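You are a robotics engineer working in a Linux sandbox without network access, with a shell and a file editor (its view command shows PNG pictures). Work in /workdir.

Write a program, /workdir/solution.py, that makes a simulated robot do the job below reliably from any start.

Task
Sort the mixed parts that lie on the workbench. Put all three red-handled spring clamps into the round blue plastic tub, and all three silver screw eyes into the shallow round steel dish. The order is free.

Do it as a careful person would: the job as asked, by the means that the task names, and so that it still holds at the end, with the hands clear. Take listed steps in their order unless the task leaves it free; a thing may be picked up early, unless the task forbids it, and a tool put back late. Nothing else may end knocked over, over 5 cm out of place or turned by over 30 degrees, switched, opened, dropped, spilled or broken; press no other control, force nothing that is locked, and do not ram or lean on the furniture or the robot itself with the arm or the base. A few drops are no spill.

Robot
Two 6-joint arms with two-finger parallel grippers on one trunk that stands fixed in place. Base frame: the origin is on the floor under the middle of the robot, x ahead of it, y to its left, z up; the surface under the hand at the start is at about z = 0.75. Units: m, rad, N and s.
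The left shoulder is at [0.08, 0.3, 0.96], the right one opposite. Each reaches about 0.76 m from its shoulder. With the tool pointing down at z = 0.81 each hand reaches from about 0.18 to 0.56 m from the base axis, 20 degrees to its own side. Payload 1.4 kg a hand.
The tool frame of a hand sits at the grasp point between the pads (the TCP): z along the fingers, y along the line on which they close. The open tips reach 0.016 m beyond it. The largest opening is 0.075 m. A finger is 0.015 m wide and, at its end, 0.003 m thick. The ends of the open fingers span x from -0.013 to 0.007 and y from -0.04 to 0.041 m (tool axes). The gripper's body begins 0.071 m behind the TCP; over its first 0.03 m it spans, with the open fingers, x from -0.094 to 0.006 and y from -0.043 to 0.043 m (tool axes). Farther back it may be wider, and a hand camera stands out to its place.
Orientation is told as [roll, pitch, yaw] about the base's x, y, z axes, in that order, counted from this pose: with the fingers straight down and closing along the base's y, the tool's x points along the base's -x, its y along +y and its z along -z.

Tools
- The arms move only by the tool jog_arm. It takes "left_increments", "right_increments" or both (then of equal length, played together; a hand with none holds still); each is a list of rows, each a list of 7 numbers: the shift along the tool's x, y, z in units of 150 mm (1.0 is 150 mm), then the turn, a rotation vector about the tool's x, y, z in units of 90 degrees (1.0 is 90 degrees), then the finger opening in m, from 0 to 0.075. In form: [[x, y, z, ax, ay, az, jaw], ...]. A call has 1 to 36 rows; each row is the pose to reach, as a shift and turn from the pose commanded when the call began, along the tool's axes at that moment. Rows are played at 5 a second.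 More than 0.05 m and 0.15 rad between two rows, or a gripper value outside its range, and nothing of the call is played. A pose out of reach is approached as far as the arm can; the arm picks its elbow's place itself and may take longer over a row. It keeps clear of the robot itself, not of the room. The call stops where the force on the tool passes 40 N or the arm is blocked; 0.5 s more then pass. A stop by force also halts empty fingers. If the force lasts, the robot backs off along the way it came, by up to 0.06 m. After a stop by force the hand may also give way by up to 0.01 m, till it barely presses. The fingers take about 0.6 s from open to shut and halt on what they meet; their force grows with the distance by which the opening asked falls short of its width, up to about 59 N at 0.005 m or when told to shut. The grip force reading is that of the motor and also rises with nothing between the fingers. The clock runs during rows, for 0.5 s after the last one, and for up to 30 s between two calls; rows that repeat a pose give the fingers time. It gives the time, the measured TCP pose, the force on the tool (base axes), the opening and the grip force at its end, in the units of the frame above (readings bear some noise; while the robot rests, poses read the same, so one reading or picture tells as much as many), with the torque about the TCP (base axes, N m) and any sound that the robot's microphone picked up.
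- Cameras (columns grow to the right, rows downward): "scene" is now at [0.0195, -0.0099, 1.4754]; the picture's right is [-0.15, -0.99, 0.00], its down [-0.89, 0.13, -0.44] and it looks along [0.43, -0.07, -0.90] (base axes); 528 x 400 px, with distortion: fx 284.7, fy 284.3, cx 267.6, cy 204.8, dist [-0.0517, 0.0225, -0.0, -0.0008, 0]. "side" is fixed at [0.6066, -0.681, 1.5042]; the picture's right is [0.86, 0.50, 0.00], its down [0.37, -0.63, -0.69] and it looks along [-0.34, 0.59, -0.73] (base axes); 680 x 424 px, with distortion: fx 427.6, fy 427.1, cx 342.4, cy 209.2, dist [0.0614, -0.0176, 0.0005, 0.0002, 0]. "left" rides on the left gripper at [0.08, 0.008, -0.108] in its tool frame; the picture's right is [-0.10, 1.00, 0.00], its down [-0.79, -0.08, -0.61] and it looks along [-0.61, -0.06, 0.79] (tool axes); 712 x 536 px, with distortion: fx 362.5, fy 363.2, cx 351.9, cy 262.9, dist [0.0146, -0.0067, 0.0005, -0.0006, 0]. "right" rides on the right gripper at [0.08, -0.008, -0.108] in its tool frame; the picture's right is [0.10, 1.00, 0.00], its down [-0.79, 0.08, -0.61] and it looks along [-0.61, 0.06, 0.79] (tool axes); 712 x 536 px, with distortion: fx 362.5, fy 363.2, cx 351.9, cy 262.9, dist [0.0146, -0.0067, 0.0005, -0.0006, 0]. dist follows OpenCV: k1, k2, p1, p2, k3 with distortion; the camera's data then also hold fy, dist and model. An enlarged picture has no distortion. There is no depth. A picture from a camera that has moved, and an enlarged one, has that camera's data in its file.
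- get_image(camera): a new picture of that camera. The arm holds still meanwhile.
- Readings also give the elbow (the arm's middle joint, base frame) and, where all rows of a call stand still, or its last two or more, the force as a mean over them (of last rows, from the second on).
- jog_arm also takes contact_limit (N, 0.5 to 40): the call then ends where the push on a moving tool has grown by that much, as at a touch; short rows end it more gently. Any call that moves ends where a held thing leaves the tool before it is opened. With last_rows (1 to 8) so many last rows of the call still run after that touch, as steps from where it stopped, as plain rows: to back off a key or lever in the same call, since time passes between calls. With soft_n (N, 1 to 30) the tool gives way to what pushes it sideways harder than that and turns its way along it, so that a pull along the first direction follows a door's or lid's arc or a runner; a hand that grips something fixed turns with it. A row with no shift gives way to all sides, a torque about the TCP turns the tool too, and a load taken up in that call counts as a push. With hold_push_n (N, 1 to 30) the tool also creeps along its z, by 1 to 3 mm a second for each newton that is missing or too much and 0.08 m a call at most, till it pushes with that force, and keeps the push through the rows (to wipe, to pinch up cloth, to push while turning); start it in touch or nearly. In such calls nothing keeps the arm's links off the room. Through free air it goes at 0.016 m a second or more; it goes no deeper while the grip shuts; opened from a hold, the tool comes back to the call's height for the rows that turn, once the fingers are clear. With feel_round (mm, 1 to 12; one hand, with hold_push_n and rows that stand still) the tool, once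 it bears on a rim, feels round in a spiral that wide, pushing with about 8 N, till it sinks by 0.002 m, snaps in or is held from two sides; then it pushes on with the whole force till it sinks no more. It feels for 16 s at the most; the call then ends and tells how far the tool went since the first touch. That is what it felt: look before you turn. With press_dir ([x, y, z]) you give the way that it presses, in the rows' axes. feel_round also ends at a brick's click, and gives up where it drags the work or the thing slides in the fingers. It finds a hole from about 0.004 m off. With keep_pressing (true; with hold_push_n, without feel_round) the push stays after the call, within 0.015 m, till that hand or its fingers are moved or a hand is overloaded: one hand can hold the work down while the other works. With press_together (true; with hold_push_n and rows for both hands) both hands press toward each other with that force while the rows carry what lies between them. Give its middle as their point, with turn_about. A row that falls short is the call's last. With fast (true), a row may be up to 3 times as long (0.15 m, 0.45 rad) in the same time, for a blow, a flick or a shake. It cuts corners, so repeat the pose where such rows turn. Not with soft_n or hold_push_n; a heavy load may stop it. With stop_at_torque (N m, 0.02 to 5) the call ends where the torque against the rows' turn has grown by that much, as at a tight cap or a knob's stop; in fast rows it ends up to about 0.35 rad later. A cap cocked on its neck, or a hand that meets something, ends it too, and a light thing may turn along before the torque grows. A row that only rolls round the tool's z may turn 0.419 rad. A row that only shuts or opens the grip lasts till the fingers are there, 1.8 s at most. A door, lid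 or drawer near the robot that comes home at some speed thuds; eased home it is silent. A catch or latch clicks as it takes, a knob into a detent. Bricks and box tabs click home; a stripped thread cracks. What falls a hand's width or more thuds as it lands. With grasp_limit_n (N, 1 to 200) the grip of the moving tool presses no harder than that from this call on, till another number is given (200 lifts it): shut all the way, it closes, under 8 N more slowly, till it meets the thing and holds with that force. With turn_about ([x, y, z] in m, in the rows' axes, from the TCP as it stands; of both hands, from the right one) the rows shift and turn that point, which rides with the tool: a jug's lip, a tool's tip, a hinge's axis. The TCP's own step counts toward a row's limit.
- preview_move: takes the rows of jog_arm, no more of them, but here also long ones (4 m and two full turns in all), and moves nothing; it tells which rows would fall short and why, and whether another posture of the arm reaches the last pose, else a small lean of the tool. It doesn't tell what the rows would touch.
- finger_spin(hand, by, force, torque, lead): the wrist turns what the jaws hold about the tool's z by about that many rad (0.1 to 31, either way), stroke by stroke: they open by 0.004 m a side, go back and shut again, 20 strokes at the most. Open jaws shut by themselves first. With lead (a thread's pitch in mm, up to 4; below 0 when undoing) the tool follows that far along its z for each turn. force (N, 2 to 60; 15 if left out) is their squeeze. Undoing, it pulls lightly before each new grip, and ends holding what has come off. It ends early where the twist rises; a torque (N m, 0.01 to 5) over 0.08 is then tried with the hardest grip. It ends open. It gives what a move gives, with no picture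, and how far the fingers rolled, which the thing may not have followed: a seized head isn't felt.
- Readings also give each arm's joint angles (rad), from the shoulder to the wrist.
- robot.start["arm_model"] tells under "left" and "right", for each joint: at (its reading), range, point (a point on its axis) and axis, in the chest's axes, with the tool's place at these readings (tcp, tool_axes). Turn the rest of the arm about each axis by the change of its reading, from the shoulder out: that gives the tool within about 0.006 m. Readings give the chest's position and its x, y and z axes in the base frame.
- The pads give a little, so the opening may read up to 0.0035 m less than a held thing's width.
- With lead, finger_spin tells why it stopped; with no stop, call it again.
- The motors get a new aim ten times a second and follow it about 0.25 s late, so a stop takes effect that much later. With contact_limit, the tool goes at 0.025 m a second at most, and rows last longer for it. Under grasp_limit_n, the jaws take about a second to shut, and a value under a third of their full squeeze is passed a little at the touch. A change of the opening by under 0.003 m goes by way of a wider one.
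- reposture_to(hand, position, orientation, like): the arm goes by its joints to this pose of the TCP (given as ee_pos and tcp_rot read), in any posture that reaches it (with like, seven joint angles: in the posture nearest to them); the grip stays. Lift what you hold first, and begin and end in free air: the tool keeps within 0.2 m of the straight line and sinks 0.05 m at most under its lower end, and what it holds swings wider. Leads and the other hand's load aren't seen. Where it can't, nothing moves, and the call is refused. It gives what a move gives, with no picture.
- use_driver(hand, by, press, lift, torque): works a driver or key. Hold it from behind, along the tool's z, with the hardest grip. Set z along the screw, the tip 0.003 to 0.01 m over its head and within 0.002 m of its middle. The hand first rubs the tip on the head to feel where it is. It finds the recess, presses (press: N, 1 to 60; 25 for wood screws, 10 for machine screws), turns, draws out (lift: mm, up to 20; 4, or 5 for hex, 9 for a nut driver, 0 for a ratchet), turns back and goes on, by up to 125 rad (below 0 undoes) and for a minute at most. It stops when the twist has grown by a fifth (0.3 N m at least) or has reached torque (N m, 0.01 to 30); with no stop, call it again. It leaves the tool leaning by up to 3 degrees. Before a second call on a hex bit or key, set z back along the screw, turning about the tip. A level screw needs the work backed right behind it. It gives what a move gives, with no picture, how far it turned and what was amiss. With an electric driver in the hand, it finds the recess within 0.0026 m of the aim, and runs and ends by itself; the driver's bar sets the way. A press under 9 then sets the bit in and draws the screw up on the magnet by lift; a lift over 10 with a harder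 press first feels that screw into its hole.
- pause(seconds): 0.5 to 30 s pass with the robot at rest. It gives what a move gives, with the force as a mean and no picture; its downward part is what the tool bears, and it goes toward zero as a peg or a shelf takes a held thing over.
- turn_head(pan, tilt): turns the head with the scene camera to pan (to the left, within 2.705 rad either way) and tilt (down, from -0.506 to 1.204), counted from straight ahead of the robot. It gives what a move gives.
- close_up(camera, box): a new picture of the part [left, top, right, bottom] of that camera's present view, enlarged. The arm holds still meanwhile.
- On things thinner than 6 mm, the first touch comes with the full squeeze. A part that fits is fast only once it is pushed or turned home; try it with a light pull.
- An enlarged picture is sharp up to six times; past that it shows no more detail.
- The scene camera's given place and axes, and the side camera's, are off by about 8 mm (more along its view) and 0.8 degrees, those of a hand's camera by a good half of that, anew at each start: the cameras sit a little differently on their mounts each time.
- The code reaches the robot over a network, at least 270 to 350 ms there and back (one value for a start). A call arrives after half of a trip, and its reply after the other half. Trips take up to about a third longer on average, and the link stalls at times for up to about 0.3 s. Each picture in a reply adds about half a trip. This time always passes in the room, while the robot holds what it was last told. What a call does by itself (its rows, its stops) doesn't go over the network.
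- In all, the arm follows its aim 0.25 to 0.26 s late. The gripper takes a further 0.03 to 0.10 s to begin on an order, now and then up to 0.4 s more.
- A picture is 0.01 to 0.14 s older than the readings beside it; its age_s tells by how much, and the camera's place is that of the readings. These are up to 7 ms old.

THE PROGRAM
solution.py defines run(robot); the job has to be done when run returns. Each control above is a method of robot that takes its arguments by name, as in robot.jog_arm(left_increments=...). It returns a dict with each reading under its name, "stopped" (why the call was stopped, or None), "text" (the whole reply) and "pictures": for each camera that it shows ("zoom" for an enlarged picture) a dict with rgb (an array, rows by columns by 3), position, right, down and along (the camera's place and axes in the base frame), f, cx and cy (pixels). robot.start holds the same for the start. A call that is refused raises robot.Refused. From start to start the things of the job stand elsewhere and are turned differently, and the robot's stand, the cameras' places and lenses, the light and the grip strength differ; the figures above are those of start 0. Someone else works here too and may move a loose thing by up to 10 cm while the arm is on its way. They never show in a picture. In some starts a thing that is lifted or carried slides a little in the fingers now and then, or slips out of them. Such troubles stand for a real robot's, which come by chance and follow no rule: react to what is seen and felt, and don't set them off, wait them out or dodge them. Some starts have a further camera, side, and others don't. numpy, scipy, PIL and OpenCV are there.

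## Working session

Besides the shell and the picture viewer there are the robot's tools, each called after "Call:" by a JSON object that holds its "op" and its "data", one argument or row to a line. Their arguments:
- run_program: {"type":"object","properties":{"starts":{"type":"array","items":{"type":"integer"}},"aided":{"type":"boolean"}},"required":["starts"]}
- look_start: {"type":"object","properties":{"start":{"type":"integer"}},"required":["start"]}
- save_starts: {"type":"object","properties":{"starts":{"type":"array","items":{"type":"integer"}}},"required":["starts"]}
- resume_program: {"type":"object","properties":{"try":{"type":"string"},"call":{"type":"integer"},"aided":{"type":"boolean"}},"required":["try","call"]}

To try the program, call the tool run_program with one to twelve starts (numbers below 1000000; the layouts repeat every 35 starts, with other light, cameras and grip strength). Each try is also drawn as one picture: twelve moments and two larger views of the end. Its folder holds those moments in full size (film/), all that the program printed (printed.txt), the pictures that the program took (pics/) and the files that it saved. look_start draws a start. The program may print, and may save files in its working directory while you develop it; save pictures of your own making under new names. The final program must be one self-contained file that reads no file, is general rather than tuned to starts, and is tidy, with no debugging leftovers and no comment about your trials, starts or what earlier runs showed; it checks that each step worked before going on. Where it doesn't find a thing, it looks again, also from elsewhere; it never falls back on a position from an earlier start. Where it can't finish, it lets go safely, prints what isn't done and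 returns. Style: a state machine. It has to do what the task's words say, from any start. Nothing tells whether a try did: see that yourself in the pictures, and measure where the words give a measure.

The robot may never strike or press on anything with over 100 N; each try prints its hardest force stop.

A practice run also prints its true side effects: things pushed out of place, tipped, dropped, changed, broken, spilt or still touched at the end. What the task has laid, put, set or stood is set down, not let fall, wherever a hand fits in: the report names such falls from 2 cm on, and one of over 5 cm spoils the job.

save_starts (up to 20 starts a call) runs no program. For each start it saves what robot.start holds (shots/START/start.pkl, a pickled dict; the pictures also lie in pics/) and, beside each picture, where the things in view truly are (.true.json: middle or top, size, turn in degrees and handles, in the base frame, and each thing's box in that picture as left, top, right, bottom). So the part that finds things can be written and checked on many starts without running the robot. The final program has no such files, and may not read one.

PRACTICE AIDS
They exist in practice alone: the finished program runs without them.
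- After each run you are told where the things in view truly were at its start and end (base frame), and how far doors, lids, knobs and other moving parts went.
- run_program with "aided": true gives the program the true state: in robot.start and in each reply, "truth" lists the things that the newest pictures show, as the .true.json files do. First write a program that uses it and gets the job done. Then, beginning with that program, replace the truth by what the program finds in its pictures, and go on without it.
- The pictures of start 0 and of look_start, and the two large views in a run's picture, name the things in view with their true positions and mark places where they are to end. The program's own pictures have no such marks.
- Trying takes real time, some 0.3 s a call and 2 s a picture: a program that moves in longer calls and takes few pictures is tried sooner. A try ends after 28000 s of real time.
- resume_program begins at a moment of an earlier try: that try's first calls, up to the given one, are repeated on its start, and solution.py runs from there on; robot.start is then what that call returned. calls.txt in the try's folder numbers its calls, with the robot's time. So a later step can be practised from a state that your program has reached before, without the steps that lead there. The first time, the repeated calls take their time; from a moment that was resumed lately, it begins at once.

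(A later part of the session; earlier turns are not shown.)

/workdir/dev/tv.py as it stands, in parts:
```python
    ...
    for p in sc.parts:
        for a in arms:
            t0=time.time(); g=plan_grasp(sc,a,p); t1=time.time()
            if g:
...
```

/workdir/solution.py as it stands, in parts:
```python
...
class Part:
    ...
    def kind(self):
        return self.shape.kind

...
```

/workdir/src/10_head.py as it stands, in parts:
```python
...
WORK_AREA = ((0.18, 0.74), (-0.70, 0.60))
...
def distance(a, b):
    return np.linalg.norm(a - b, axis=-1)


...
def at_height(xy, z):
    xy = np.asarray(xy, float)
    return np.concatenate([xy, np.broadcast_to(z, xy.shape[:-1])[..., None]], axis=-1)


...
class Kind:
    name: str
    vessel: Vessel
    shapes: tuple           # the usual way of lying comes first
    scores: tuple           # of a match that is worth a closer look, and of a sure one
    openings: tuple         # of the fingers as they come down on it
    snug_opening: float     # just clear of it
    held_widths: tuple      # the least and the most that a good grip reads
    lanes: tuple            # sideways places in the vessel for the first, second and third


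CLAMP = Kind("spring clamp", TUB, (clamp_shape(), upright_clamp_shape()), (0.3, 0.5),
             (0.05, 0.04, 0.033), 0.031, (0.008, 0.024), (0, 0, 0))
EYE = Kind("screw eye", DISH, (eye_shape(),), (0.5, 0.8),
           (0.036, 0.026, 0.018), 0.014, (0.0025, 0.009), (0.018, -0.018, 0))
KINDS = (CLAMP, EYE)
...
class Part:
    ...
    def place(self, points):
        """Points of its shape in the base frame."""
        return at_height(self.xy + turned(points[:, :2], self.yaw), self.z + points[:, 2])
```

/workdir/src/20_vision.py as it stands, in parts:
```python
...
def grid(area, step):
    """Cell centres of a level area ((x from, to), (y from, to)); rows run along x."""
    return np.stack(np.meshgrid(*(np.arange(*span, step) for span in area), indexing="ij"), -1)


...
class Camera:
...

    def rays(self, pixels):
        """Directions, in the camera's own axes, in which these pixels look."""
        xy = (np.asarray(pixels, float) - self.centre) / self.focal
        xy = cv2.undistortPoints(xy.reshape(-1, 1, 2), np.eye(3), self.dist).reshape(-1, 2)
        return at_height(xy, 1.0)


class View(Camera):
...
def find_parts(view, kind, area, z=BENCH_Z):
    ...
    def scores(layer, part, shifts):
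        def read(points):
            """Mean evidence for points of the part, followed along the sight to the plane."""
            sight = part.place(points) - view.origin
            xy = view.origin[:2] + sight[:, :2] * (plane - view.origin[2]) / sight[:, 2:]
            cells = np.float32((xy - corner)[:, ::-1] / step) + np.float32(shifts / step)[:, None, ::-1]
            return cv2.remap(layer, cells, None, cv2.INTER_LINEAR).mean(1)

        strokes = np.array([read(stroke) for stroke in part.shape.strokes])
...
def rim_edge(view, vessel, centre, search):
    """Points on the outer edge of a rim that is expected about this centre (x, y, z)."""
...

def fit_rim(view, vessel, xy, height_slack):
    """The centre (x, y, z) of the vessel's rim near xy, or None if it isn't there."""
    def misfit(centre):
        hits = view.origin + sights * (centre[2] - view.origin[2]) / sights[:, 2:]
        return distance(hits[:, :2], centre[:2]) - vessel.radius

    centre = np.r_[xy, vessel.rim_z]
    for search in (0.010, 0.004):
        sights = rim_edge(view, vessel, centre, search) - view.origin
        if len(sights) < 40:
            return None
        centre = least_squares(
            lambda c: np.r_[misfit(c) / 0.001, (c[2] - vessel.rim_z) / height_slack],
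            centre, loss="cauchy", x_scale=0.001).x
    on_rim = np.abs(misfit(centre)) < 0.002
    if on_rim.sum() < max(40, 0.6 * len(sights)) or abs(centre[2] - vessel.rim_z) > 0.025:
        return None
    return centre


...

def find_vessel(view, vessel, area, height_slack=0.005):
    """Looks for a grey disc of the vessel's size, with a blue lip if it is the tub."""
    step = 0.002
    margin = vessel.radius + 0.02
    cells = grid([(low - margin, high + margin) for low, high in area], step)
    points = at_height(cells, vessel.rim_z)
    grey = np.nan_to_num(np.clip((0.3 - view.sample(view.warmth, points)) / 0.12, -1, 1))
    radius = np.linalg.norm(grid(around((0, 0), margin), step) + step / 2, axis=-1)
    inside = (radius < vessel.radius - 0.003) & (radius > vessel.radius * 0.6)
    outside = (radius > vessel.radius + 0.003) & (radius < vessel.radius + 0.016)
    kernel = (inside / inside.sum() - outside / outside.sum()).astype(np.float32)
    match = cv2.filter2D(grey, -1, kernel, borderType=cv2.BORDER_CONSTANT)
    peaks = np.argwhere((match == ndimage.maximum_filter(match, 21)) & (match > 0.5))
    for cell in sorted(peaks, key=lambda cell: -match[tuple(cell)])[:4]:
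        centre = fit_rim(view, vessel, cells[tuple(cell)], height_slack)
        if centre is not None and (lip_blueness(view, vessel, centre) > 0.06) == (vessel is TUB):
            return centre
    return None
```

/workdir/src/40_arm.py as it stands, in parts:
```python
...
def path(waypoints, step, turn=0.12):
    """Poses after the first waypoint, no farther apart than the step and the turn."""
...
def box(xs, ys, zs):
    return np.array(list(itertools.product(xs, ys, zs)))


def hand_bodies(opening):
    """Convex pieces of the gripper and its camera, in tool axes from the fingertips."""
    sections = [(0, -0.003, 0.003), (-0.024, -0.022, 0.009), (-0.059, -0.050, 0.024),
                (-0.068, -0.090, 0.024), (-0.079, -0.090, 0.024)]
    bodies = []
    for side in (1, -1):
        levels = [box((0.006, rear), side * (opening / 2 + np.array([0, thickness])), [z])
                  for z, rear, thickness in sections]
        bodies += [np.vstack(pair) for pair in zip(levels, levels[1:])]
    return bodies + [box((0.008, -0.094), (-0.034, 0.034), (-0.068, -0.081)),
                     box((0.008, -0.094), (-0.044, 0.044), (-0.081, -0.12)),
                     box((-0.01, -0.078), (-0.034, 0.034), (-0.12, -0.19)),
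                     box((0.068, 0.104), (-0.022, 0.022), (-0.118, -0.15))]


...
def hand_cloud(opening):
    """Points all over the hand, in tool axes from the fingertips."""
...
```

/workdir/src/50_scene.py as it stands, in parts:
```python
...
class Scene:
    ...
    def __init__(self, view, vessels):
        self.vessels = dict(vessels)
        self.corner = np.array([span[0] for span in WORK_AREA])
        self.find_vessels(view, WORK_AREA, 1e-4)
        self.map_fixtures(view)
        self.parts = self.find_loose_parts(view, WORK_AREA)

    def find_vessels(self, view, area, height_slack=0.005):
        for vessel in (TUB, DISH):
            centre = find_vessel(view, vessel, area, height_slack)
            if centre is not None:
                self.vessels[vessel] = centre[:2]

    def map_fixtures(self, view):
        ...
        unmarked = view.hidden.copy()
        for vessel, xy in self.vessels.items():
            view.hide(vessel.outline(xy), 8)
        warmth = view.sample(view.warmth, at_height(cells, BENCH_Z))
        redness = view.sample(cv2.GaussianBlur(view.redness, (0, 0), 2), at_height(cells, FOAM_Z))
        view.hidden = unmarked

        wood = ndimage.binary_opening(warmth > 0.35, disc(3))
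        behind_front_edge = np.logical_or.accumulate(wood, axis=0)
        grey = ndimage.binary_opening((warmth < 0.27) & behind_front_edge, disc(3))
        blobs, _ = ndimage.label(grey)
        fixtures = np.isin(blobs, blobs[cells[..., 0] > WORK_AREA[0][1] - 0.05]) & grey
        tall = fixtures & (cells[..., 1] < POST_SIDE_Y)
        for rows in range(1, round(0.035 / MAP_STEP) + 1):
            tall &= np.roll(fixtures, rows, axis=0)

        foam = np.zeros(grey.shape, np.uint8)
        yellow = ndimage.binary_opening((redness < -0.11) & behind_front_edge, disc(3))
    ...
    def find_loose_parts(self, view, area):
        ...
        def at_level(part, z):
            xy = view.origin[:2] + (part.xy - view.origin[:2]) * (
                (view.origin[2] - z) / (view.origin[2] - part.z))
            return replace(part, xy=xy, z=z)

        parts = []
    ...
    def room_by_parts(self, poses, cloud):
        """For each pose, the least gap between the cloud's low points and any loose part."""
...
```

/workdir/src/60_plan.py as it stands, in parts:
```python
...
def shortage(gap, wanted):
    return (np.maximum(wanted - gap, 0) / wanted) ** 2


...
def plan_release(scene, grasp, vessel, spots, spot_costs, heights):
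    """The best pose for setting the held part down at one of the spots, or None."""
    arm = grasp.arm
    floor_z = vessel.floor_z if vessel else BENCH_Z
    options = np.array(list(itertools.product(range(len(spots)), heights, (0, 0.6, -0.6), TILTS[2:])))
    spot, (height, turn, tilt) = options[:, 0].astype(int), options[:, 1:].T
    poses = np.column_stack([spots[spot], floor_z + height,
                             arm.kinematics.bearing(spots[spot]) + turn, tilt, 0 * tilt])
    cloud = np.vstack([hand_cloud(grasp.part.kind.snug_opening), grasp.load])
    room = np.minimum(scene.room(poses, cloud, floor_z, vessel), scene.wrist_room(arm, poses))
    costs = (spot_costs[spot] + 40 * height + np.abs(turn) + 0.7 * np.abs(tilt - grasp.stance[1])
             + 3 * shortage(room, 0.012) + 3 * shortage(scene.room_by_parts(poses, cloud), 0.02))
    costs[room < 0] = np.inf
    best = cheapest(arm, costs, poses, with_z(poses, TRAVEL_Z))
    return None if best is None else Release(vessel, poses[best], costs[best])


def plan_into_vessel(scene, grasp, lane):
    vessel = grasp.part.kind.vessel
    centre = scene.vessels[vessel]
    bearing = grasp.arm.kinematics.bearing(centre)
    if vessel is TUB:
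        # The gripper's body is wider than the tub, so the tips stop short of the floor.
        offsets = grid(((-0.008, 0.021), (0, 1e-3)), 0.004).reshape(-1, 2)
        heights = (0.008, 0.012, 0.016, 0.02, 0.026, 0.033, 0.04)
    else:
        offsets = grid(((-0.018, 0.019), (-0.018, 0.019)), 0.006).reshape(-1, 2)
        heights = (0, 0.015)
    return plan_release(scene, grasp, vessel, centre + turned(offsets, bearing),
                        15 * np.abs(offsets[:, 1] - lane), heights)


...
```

View /workdir/dev/m1.png

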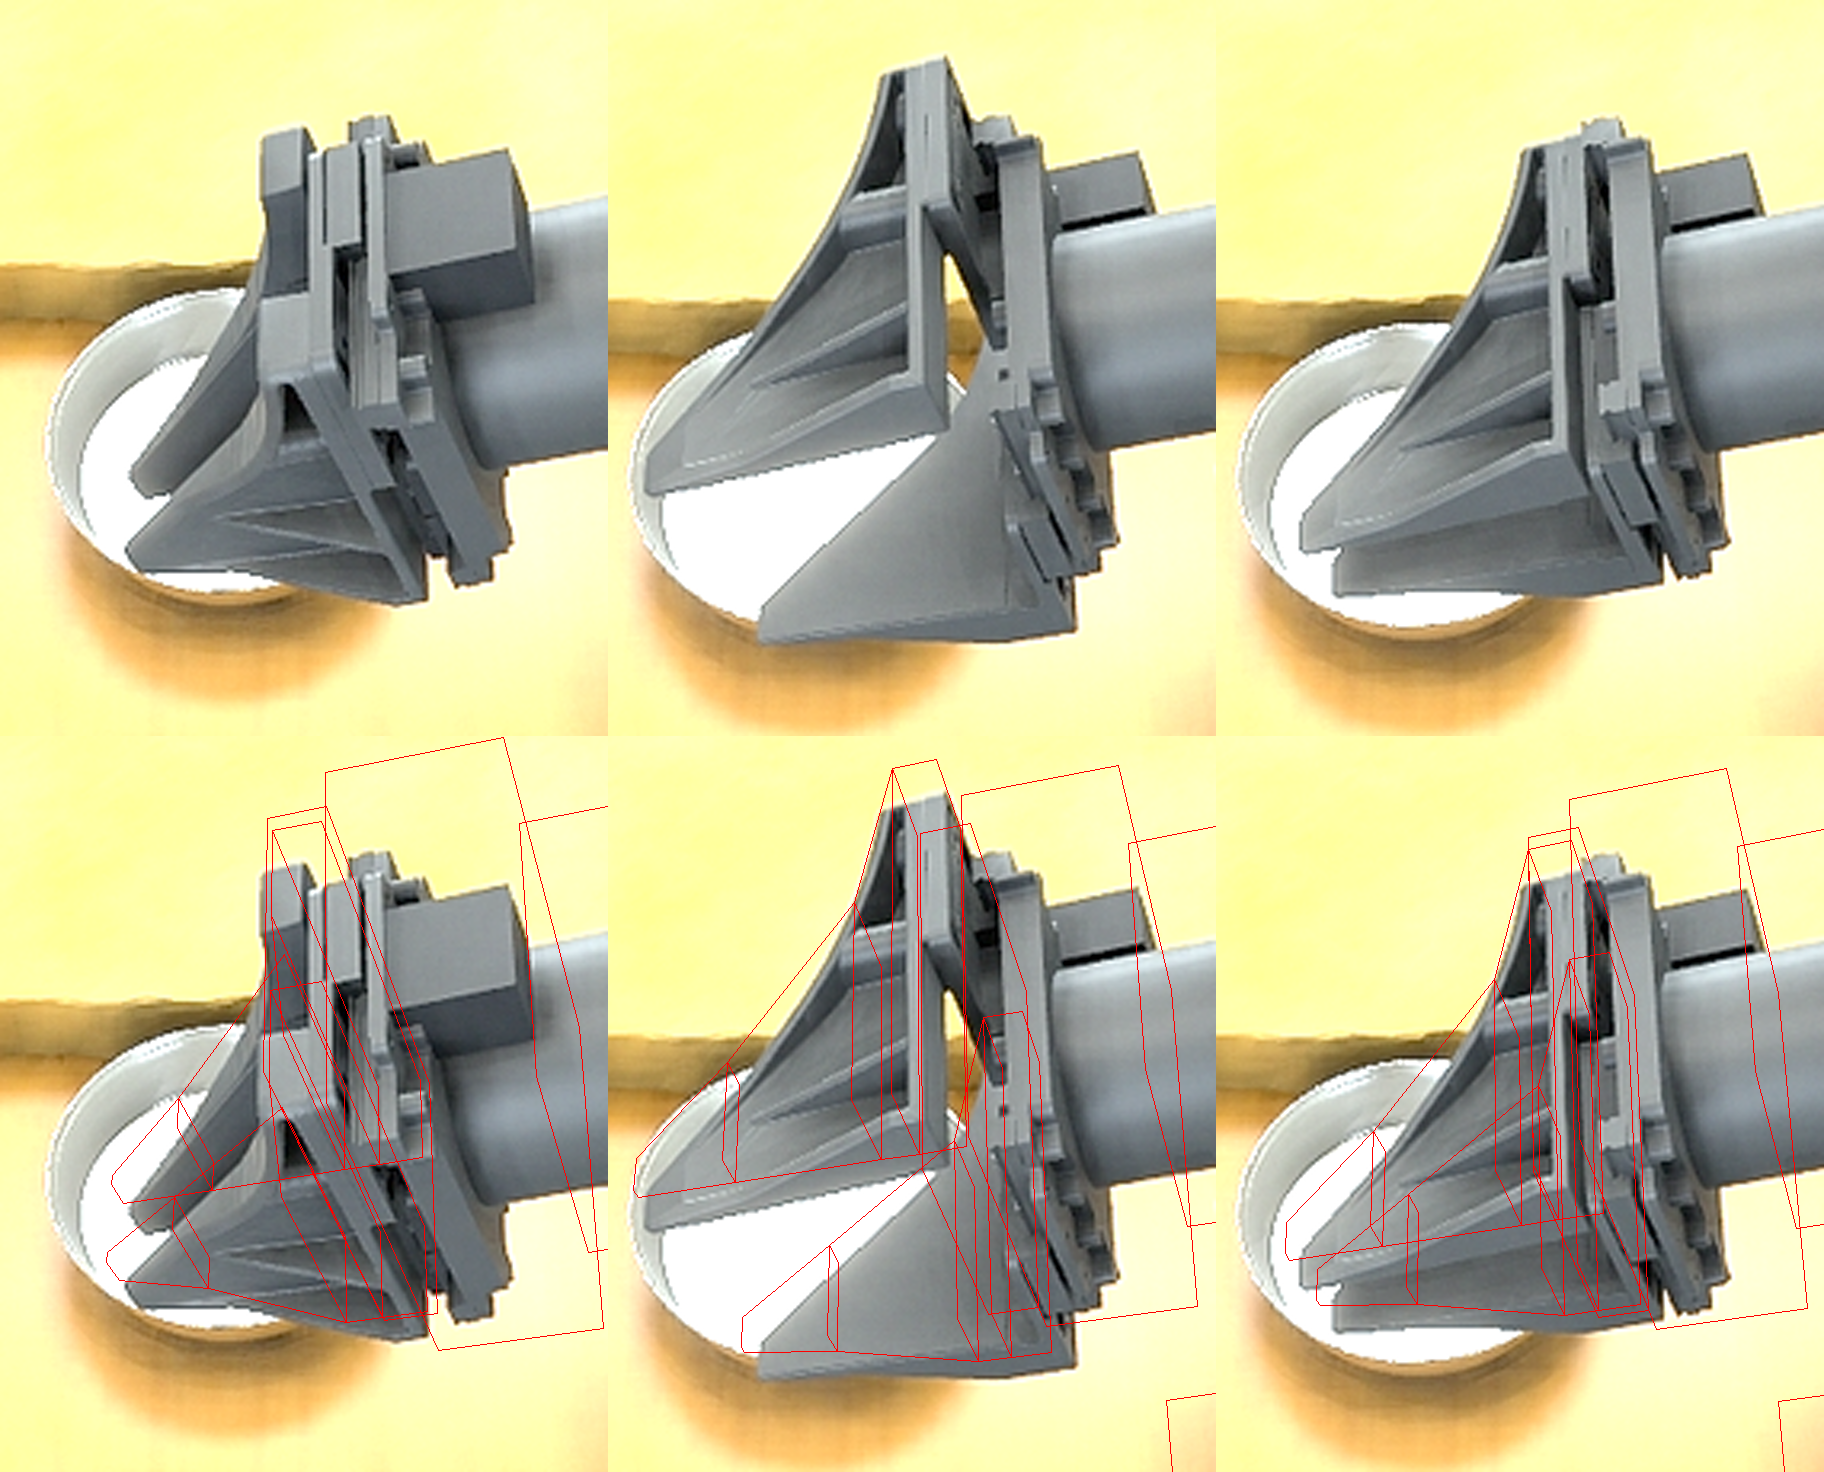

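```bash
cd /workdir && cat > dev/ed.py <<'E'
def sub(path,*pairs):
    s=open(path).read()
    for a,b in zip(pairs[::2],pairs[1::2]):
        assert s.count(a)==1,(path,s.count(a),a)
        s=s.replace(a,b)
    open(path,'w').write(s)
E
python - <<'E'
import sys; sys.path.insert(0,'dev')
from ed import sub
sub('src/20_vision.py',
 'def fit_rim(view, vessel, xy, height_slack):','def fit_rim(view, vessel, xy):',
 '(c[2] - vessel.rim_z) / height_slack]','(c[2] - vessel.rim_z) / 0.005]',
 'abs(centre[2] - vessel.rim_z) > 0.025','abs(centre[2] - vessel.rim_z) > 0.01 + 0.06 * abs(sights[0, 2])',
 'def find_vessel(view, vessel, area, height_slack=0.005):','def find_vessel(view, vessel, area):',
 'cells[tuple(cell)], height_slack)','cells[tuple(cell)])',
 '''    def rays(self, pixels):''','''    def followed(self, points, z):
        """Where (x, y) the lines of sight through these points cross the height z."""
        sights = points - self.origin
        return self.origin[:2] + sights[..., :2] * (z - self.origin[2]) / sights[..., 2:]

    def rays(self, pixels):''',
 '''            sight = part.place(points) - view.origin
            xy = view.origin[:2] + sight[:, :2] * (plane - view.origin[2]) / sight[:, 2:]
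            cells = np.float32((xy - corner)[:, ::-1] / step) + np.float32(shifts / step)[:, None, ::-1]
            return cv2.remap(layer, cells, None, cv2.INTER_LINEAR).mean(1)
''','''            xy = view.followed(part.place(points), plane) - corner
            cells = np.float32(xy[:, ::-1] / step) + np.float32(shifts[:, None, ::-1] / step)
            return cv2.remap(layer, cells, None, cv2.INTER_LINEAR).mean(1)
''',
 '''        hits = view.origin + sights * (centre[2] - view.origin[2]) / sights[:, 2:]
        return distance(hits[:, :2], centre[:2]) - vessel.radius
''','''        return distance(view.followed(edge, centre[2]), centre[:2]) - vessel.radius
''',
 '''        sights = rim_edge(view, vessel, centre, search) - view.origin
        if len(sights) < 40:''','''        edge = rim_edge(view, vessel, centre, search)
        if len(edge) < 40:''',
 '''    on_rim = np.abs(misfit(centre)) < 0.002
    if on_rim.sum() < max(40, 0.6 * len(sights)) or abs(centre[2] - vessel.rim_z) > 0.01 + 0.06 * abs(sights[0, 2]):
        return None
    return centre
''','''    on_rim = (np.abs(misfit(centre)) < 0.002).sum() >= max(40, 0.6 * len(edge))
    right_size = abs(centre[2] - vessel.rim_z) < 0.012 + 0.06 * (view.origin[2] - vessel.rim_z)
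    return centre if on_rim and right_size else None
''')
sub('src/50_scene.py',
 'self.find_vessels(view, WORK_AREA, 1e-4)','self.find_vessels(view, WORK_AREA)',
 'def find_vessels(self, view, area, height_slack=0.005):','def find_vessels(self, view, area):',
 'find_vessel(view, vessel, area, height_slack)','find_vessel(view, vessel, area)',
 'self.vessels[vessel] = centre[:2]','self.vessels[vessel] = view.followed(centre, vessel.rim_z)',
 '''        behind_front_edge = np.logical_or.accumulate(wood, axis=0)
''','''        front_rows = ndimage.grey_opening(np.where(wood.any(0), wood.argmax(0), len(wood)), 71)
        behind_front_edge = np.arange(len(wood))[:, None] >= front_rows
''',
 '''            xy = view.origin[:2] + (part.xy - view.origin[:2]) * (
                (view.origin[2] - z) / (view.origin[2] - part.z))
            return replace(part, xy=xy, z=z)
''','''            return replace(part, xy=view.followed(at_height(part.xy, part.z), z), z=z)
''')
sub('src/40_arm.py','''(-0.034, 0.034), (-0.068, -0.081)),
                     box((0.008, -0.094), (-0.044, 0.044), (-0.081, -0.12)),''','''(-0.034, 0.034), (-0.07, -0.084)),
                     box((0.008, -0.094), (-0.044, 0.044), (-0.084, -0.12)),''')
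sub('src/10_head.py','''    snug_opening: float     # just clear of it
''','''    snug_opening: float     # just clear of it
    usual_width: float      # between the shut fingers
''','0.031, (0.008','0.027, 0.017, (0.008','0.014, (0.0025','0.014, 0.005, (0.0025')
sub('src/60_plan.py','hand_cloud(grasp.part.kind.snug_opening)','hand_cloud(grasp.part.kind.usual_width)',
 '''    costs = (spot_costs[spot] + 40 * height + np.abs(turn) + 0.7 * np.abs(tilt - grasp.stance[1])
             + 3 * shortage(room, 0.012) + 3 * shortage(scene.room_by_parts(poses, cloud), 0.02))
''','''    costs = (spot_costs[spot] + 80 * height + np.abs(turn) + 0.5 * np.abs(tilt - grasp.stance[1])
             + 2 * shortage(room, 0.006) + 0.5 * shortage(room, 0.015)
             + 3 * shortage(scene.room_by_parts(poses, cloud), 0.02))
''','''grid(((-0.008, 0.021), (0, 1e-3)), 0.004)''','grid(((-0.012, 0.022), (0, 1e-3)), 0.002)',
 'heights = (0.008, 0.012, 0.016, 0.02, 0.026, 0.033, 0.04)','heights = (0.008, 0.011, 0.014, 0.017, 0.02, 0.025, 0.032, 0.04)')
sub('dev/tv.py',"        for a in arms:\n","        for a in arms[p.xy[1]>-.02:][:1]:\n")
E
python dev/tv.py
```

```text
1 6.1s  a0.91(14,-16,-2) a0.74(13,-10,-0) a0.72(12,-7,-0) e1.19(10,4,-1) e1.18(8,-2,-0) e1.18(12,1,0) tub[13 -6] dish[13 -1]Traceback (most recent call last):
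  File "/workdir/dev/tv.py", line 36, in <module>
    for a in arms[p.xy[1]>-.02:][:1]:
             ~~~~^^^^^^^^^^^^^^^
TypeError: slice indices must be integers or None or have an __index__ method
```

View /workdir/dev/m1.png

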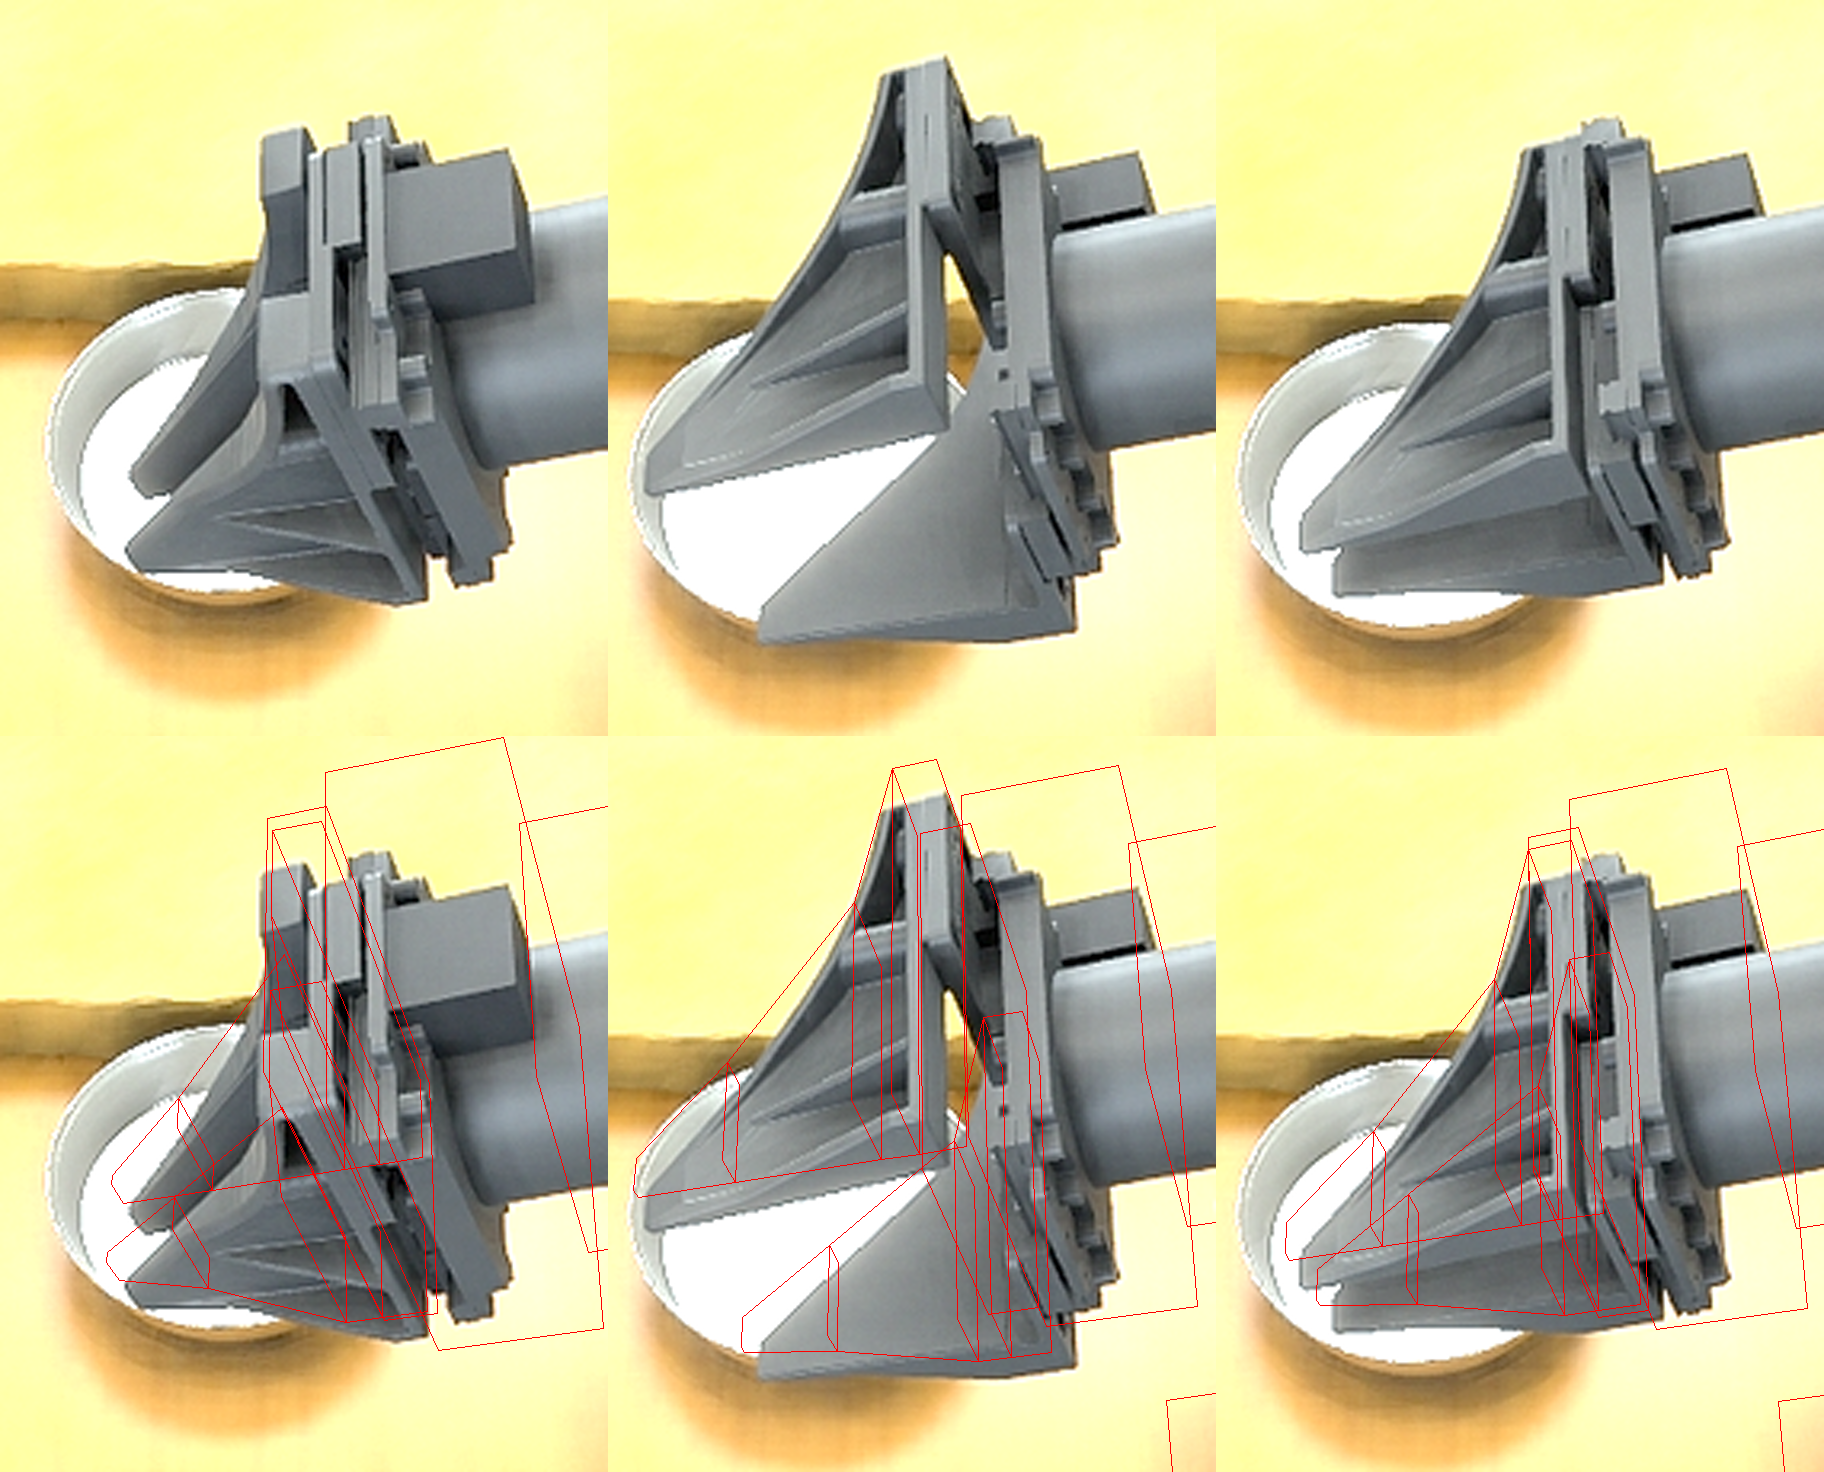

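```bash
cd /workdir; ls; ls dev src runs; wc -l src/*.py
```

```text
dev
pics
runs
shots
solution.py
src
start0
dev:
a5.py
data.py
e1.py
e2.py
e3.py
e4.py
e5.py
ed.py
feat.py
geo.py
geo2.py
geo3.py
kin.py
l0.py
lib0.py
m1.png
m2.png
m3.png
mont.py
shape.py
show.py
th.py
th2.py
tips.py
tm.py
tv.py

runs:
002_start0
003_start6
004_start0
005_start1
005_start10
005_start13
005_start14
005_start16
005_start17
005_start2
005_start5
006_start4

src:
10_head.py
20_vision.py
30_mount.py
40_arm.py
50_scene.py
60_plan.py
70_states.py
  172 src/10_head.py
  247 src/20_vision.py
   65 src/30_mount.py
  251 src/40_arm.py
  140 src/50_scene.py
  158 src/60_plan.py
  319 src/70_states.py
 1352 total
```

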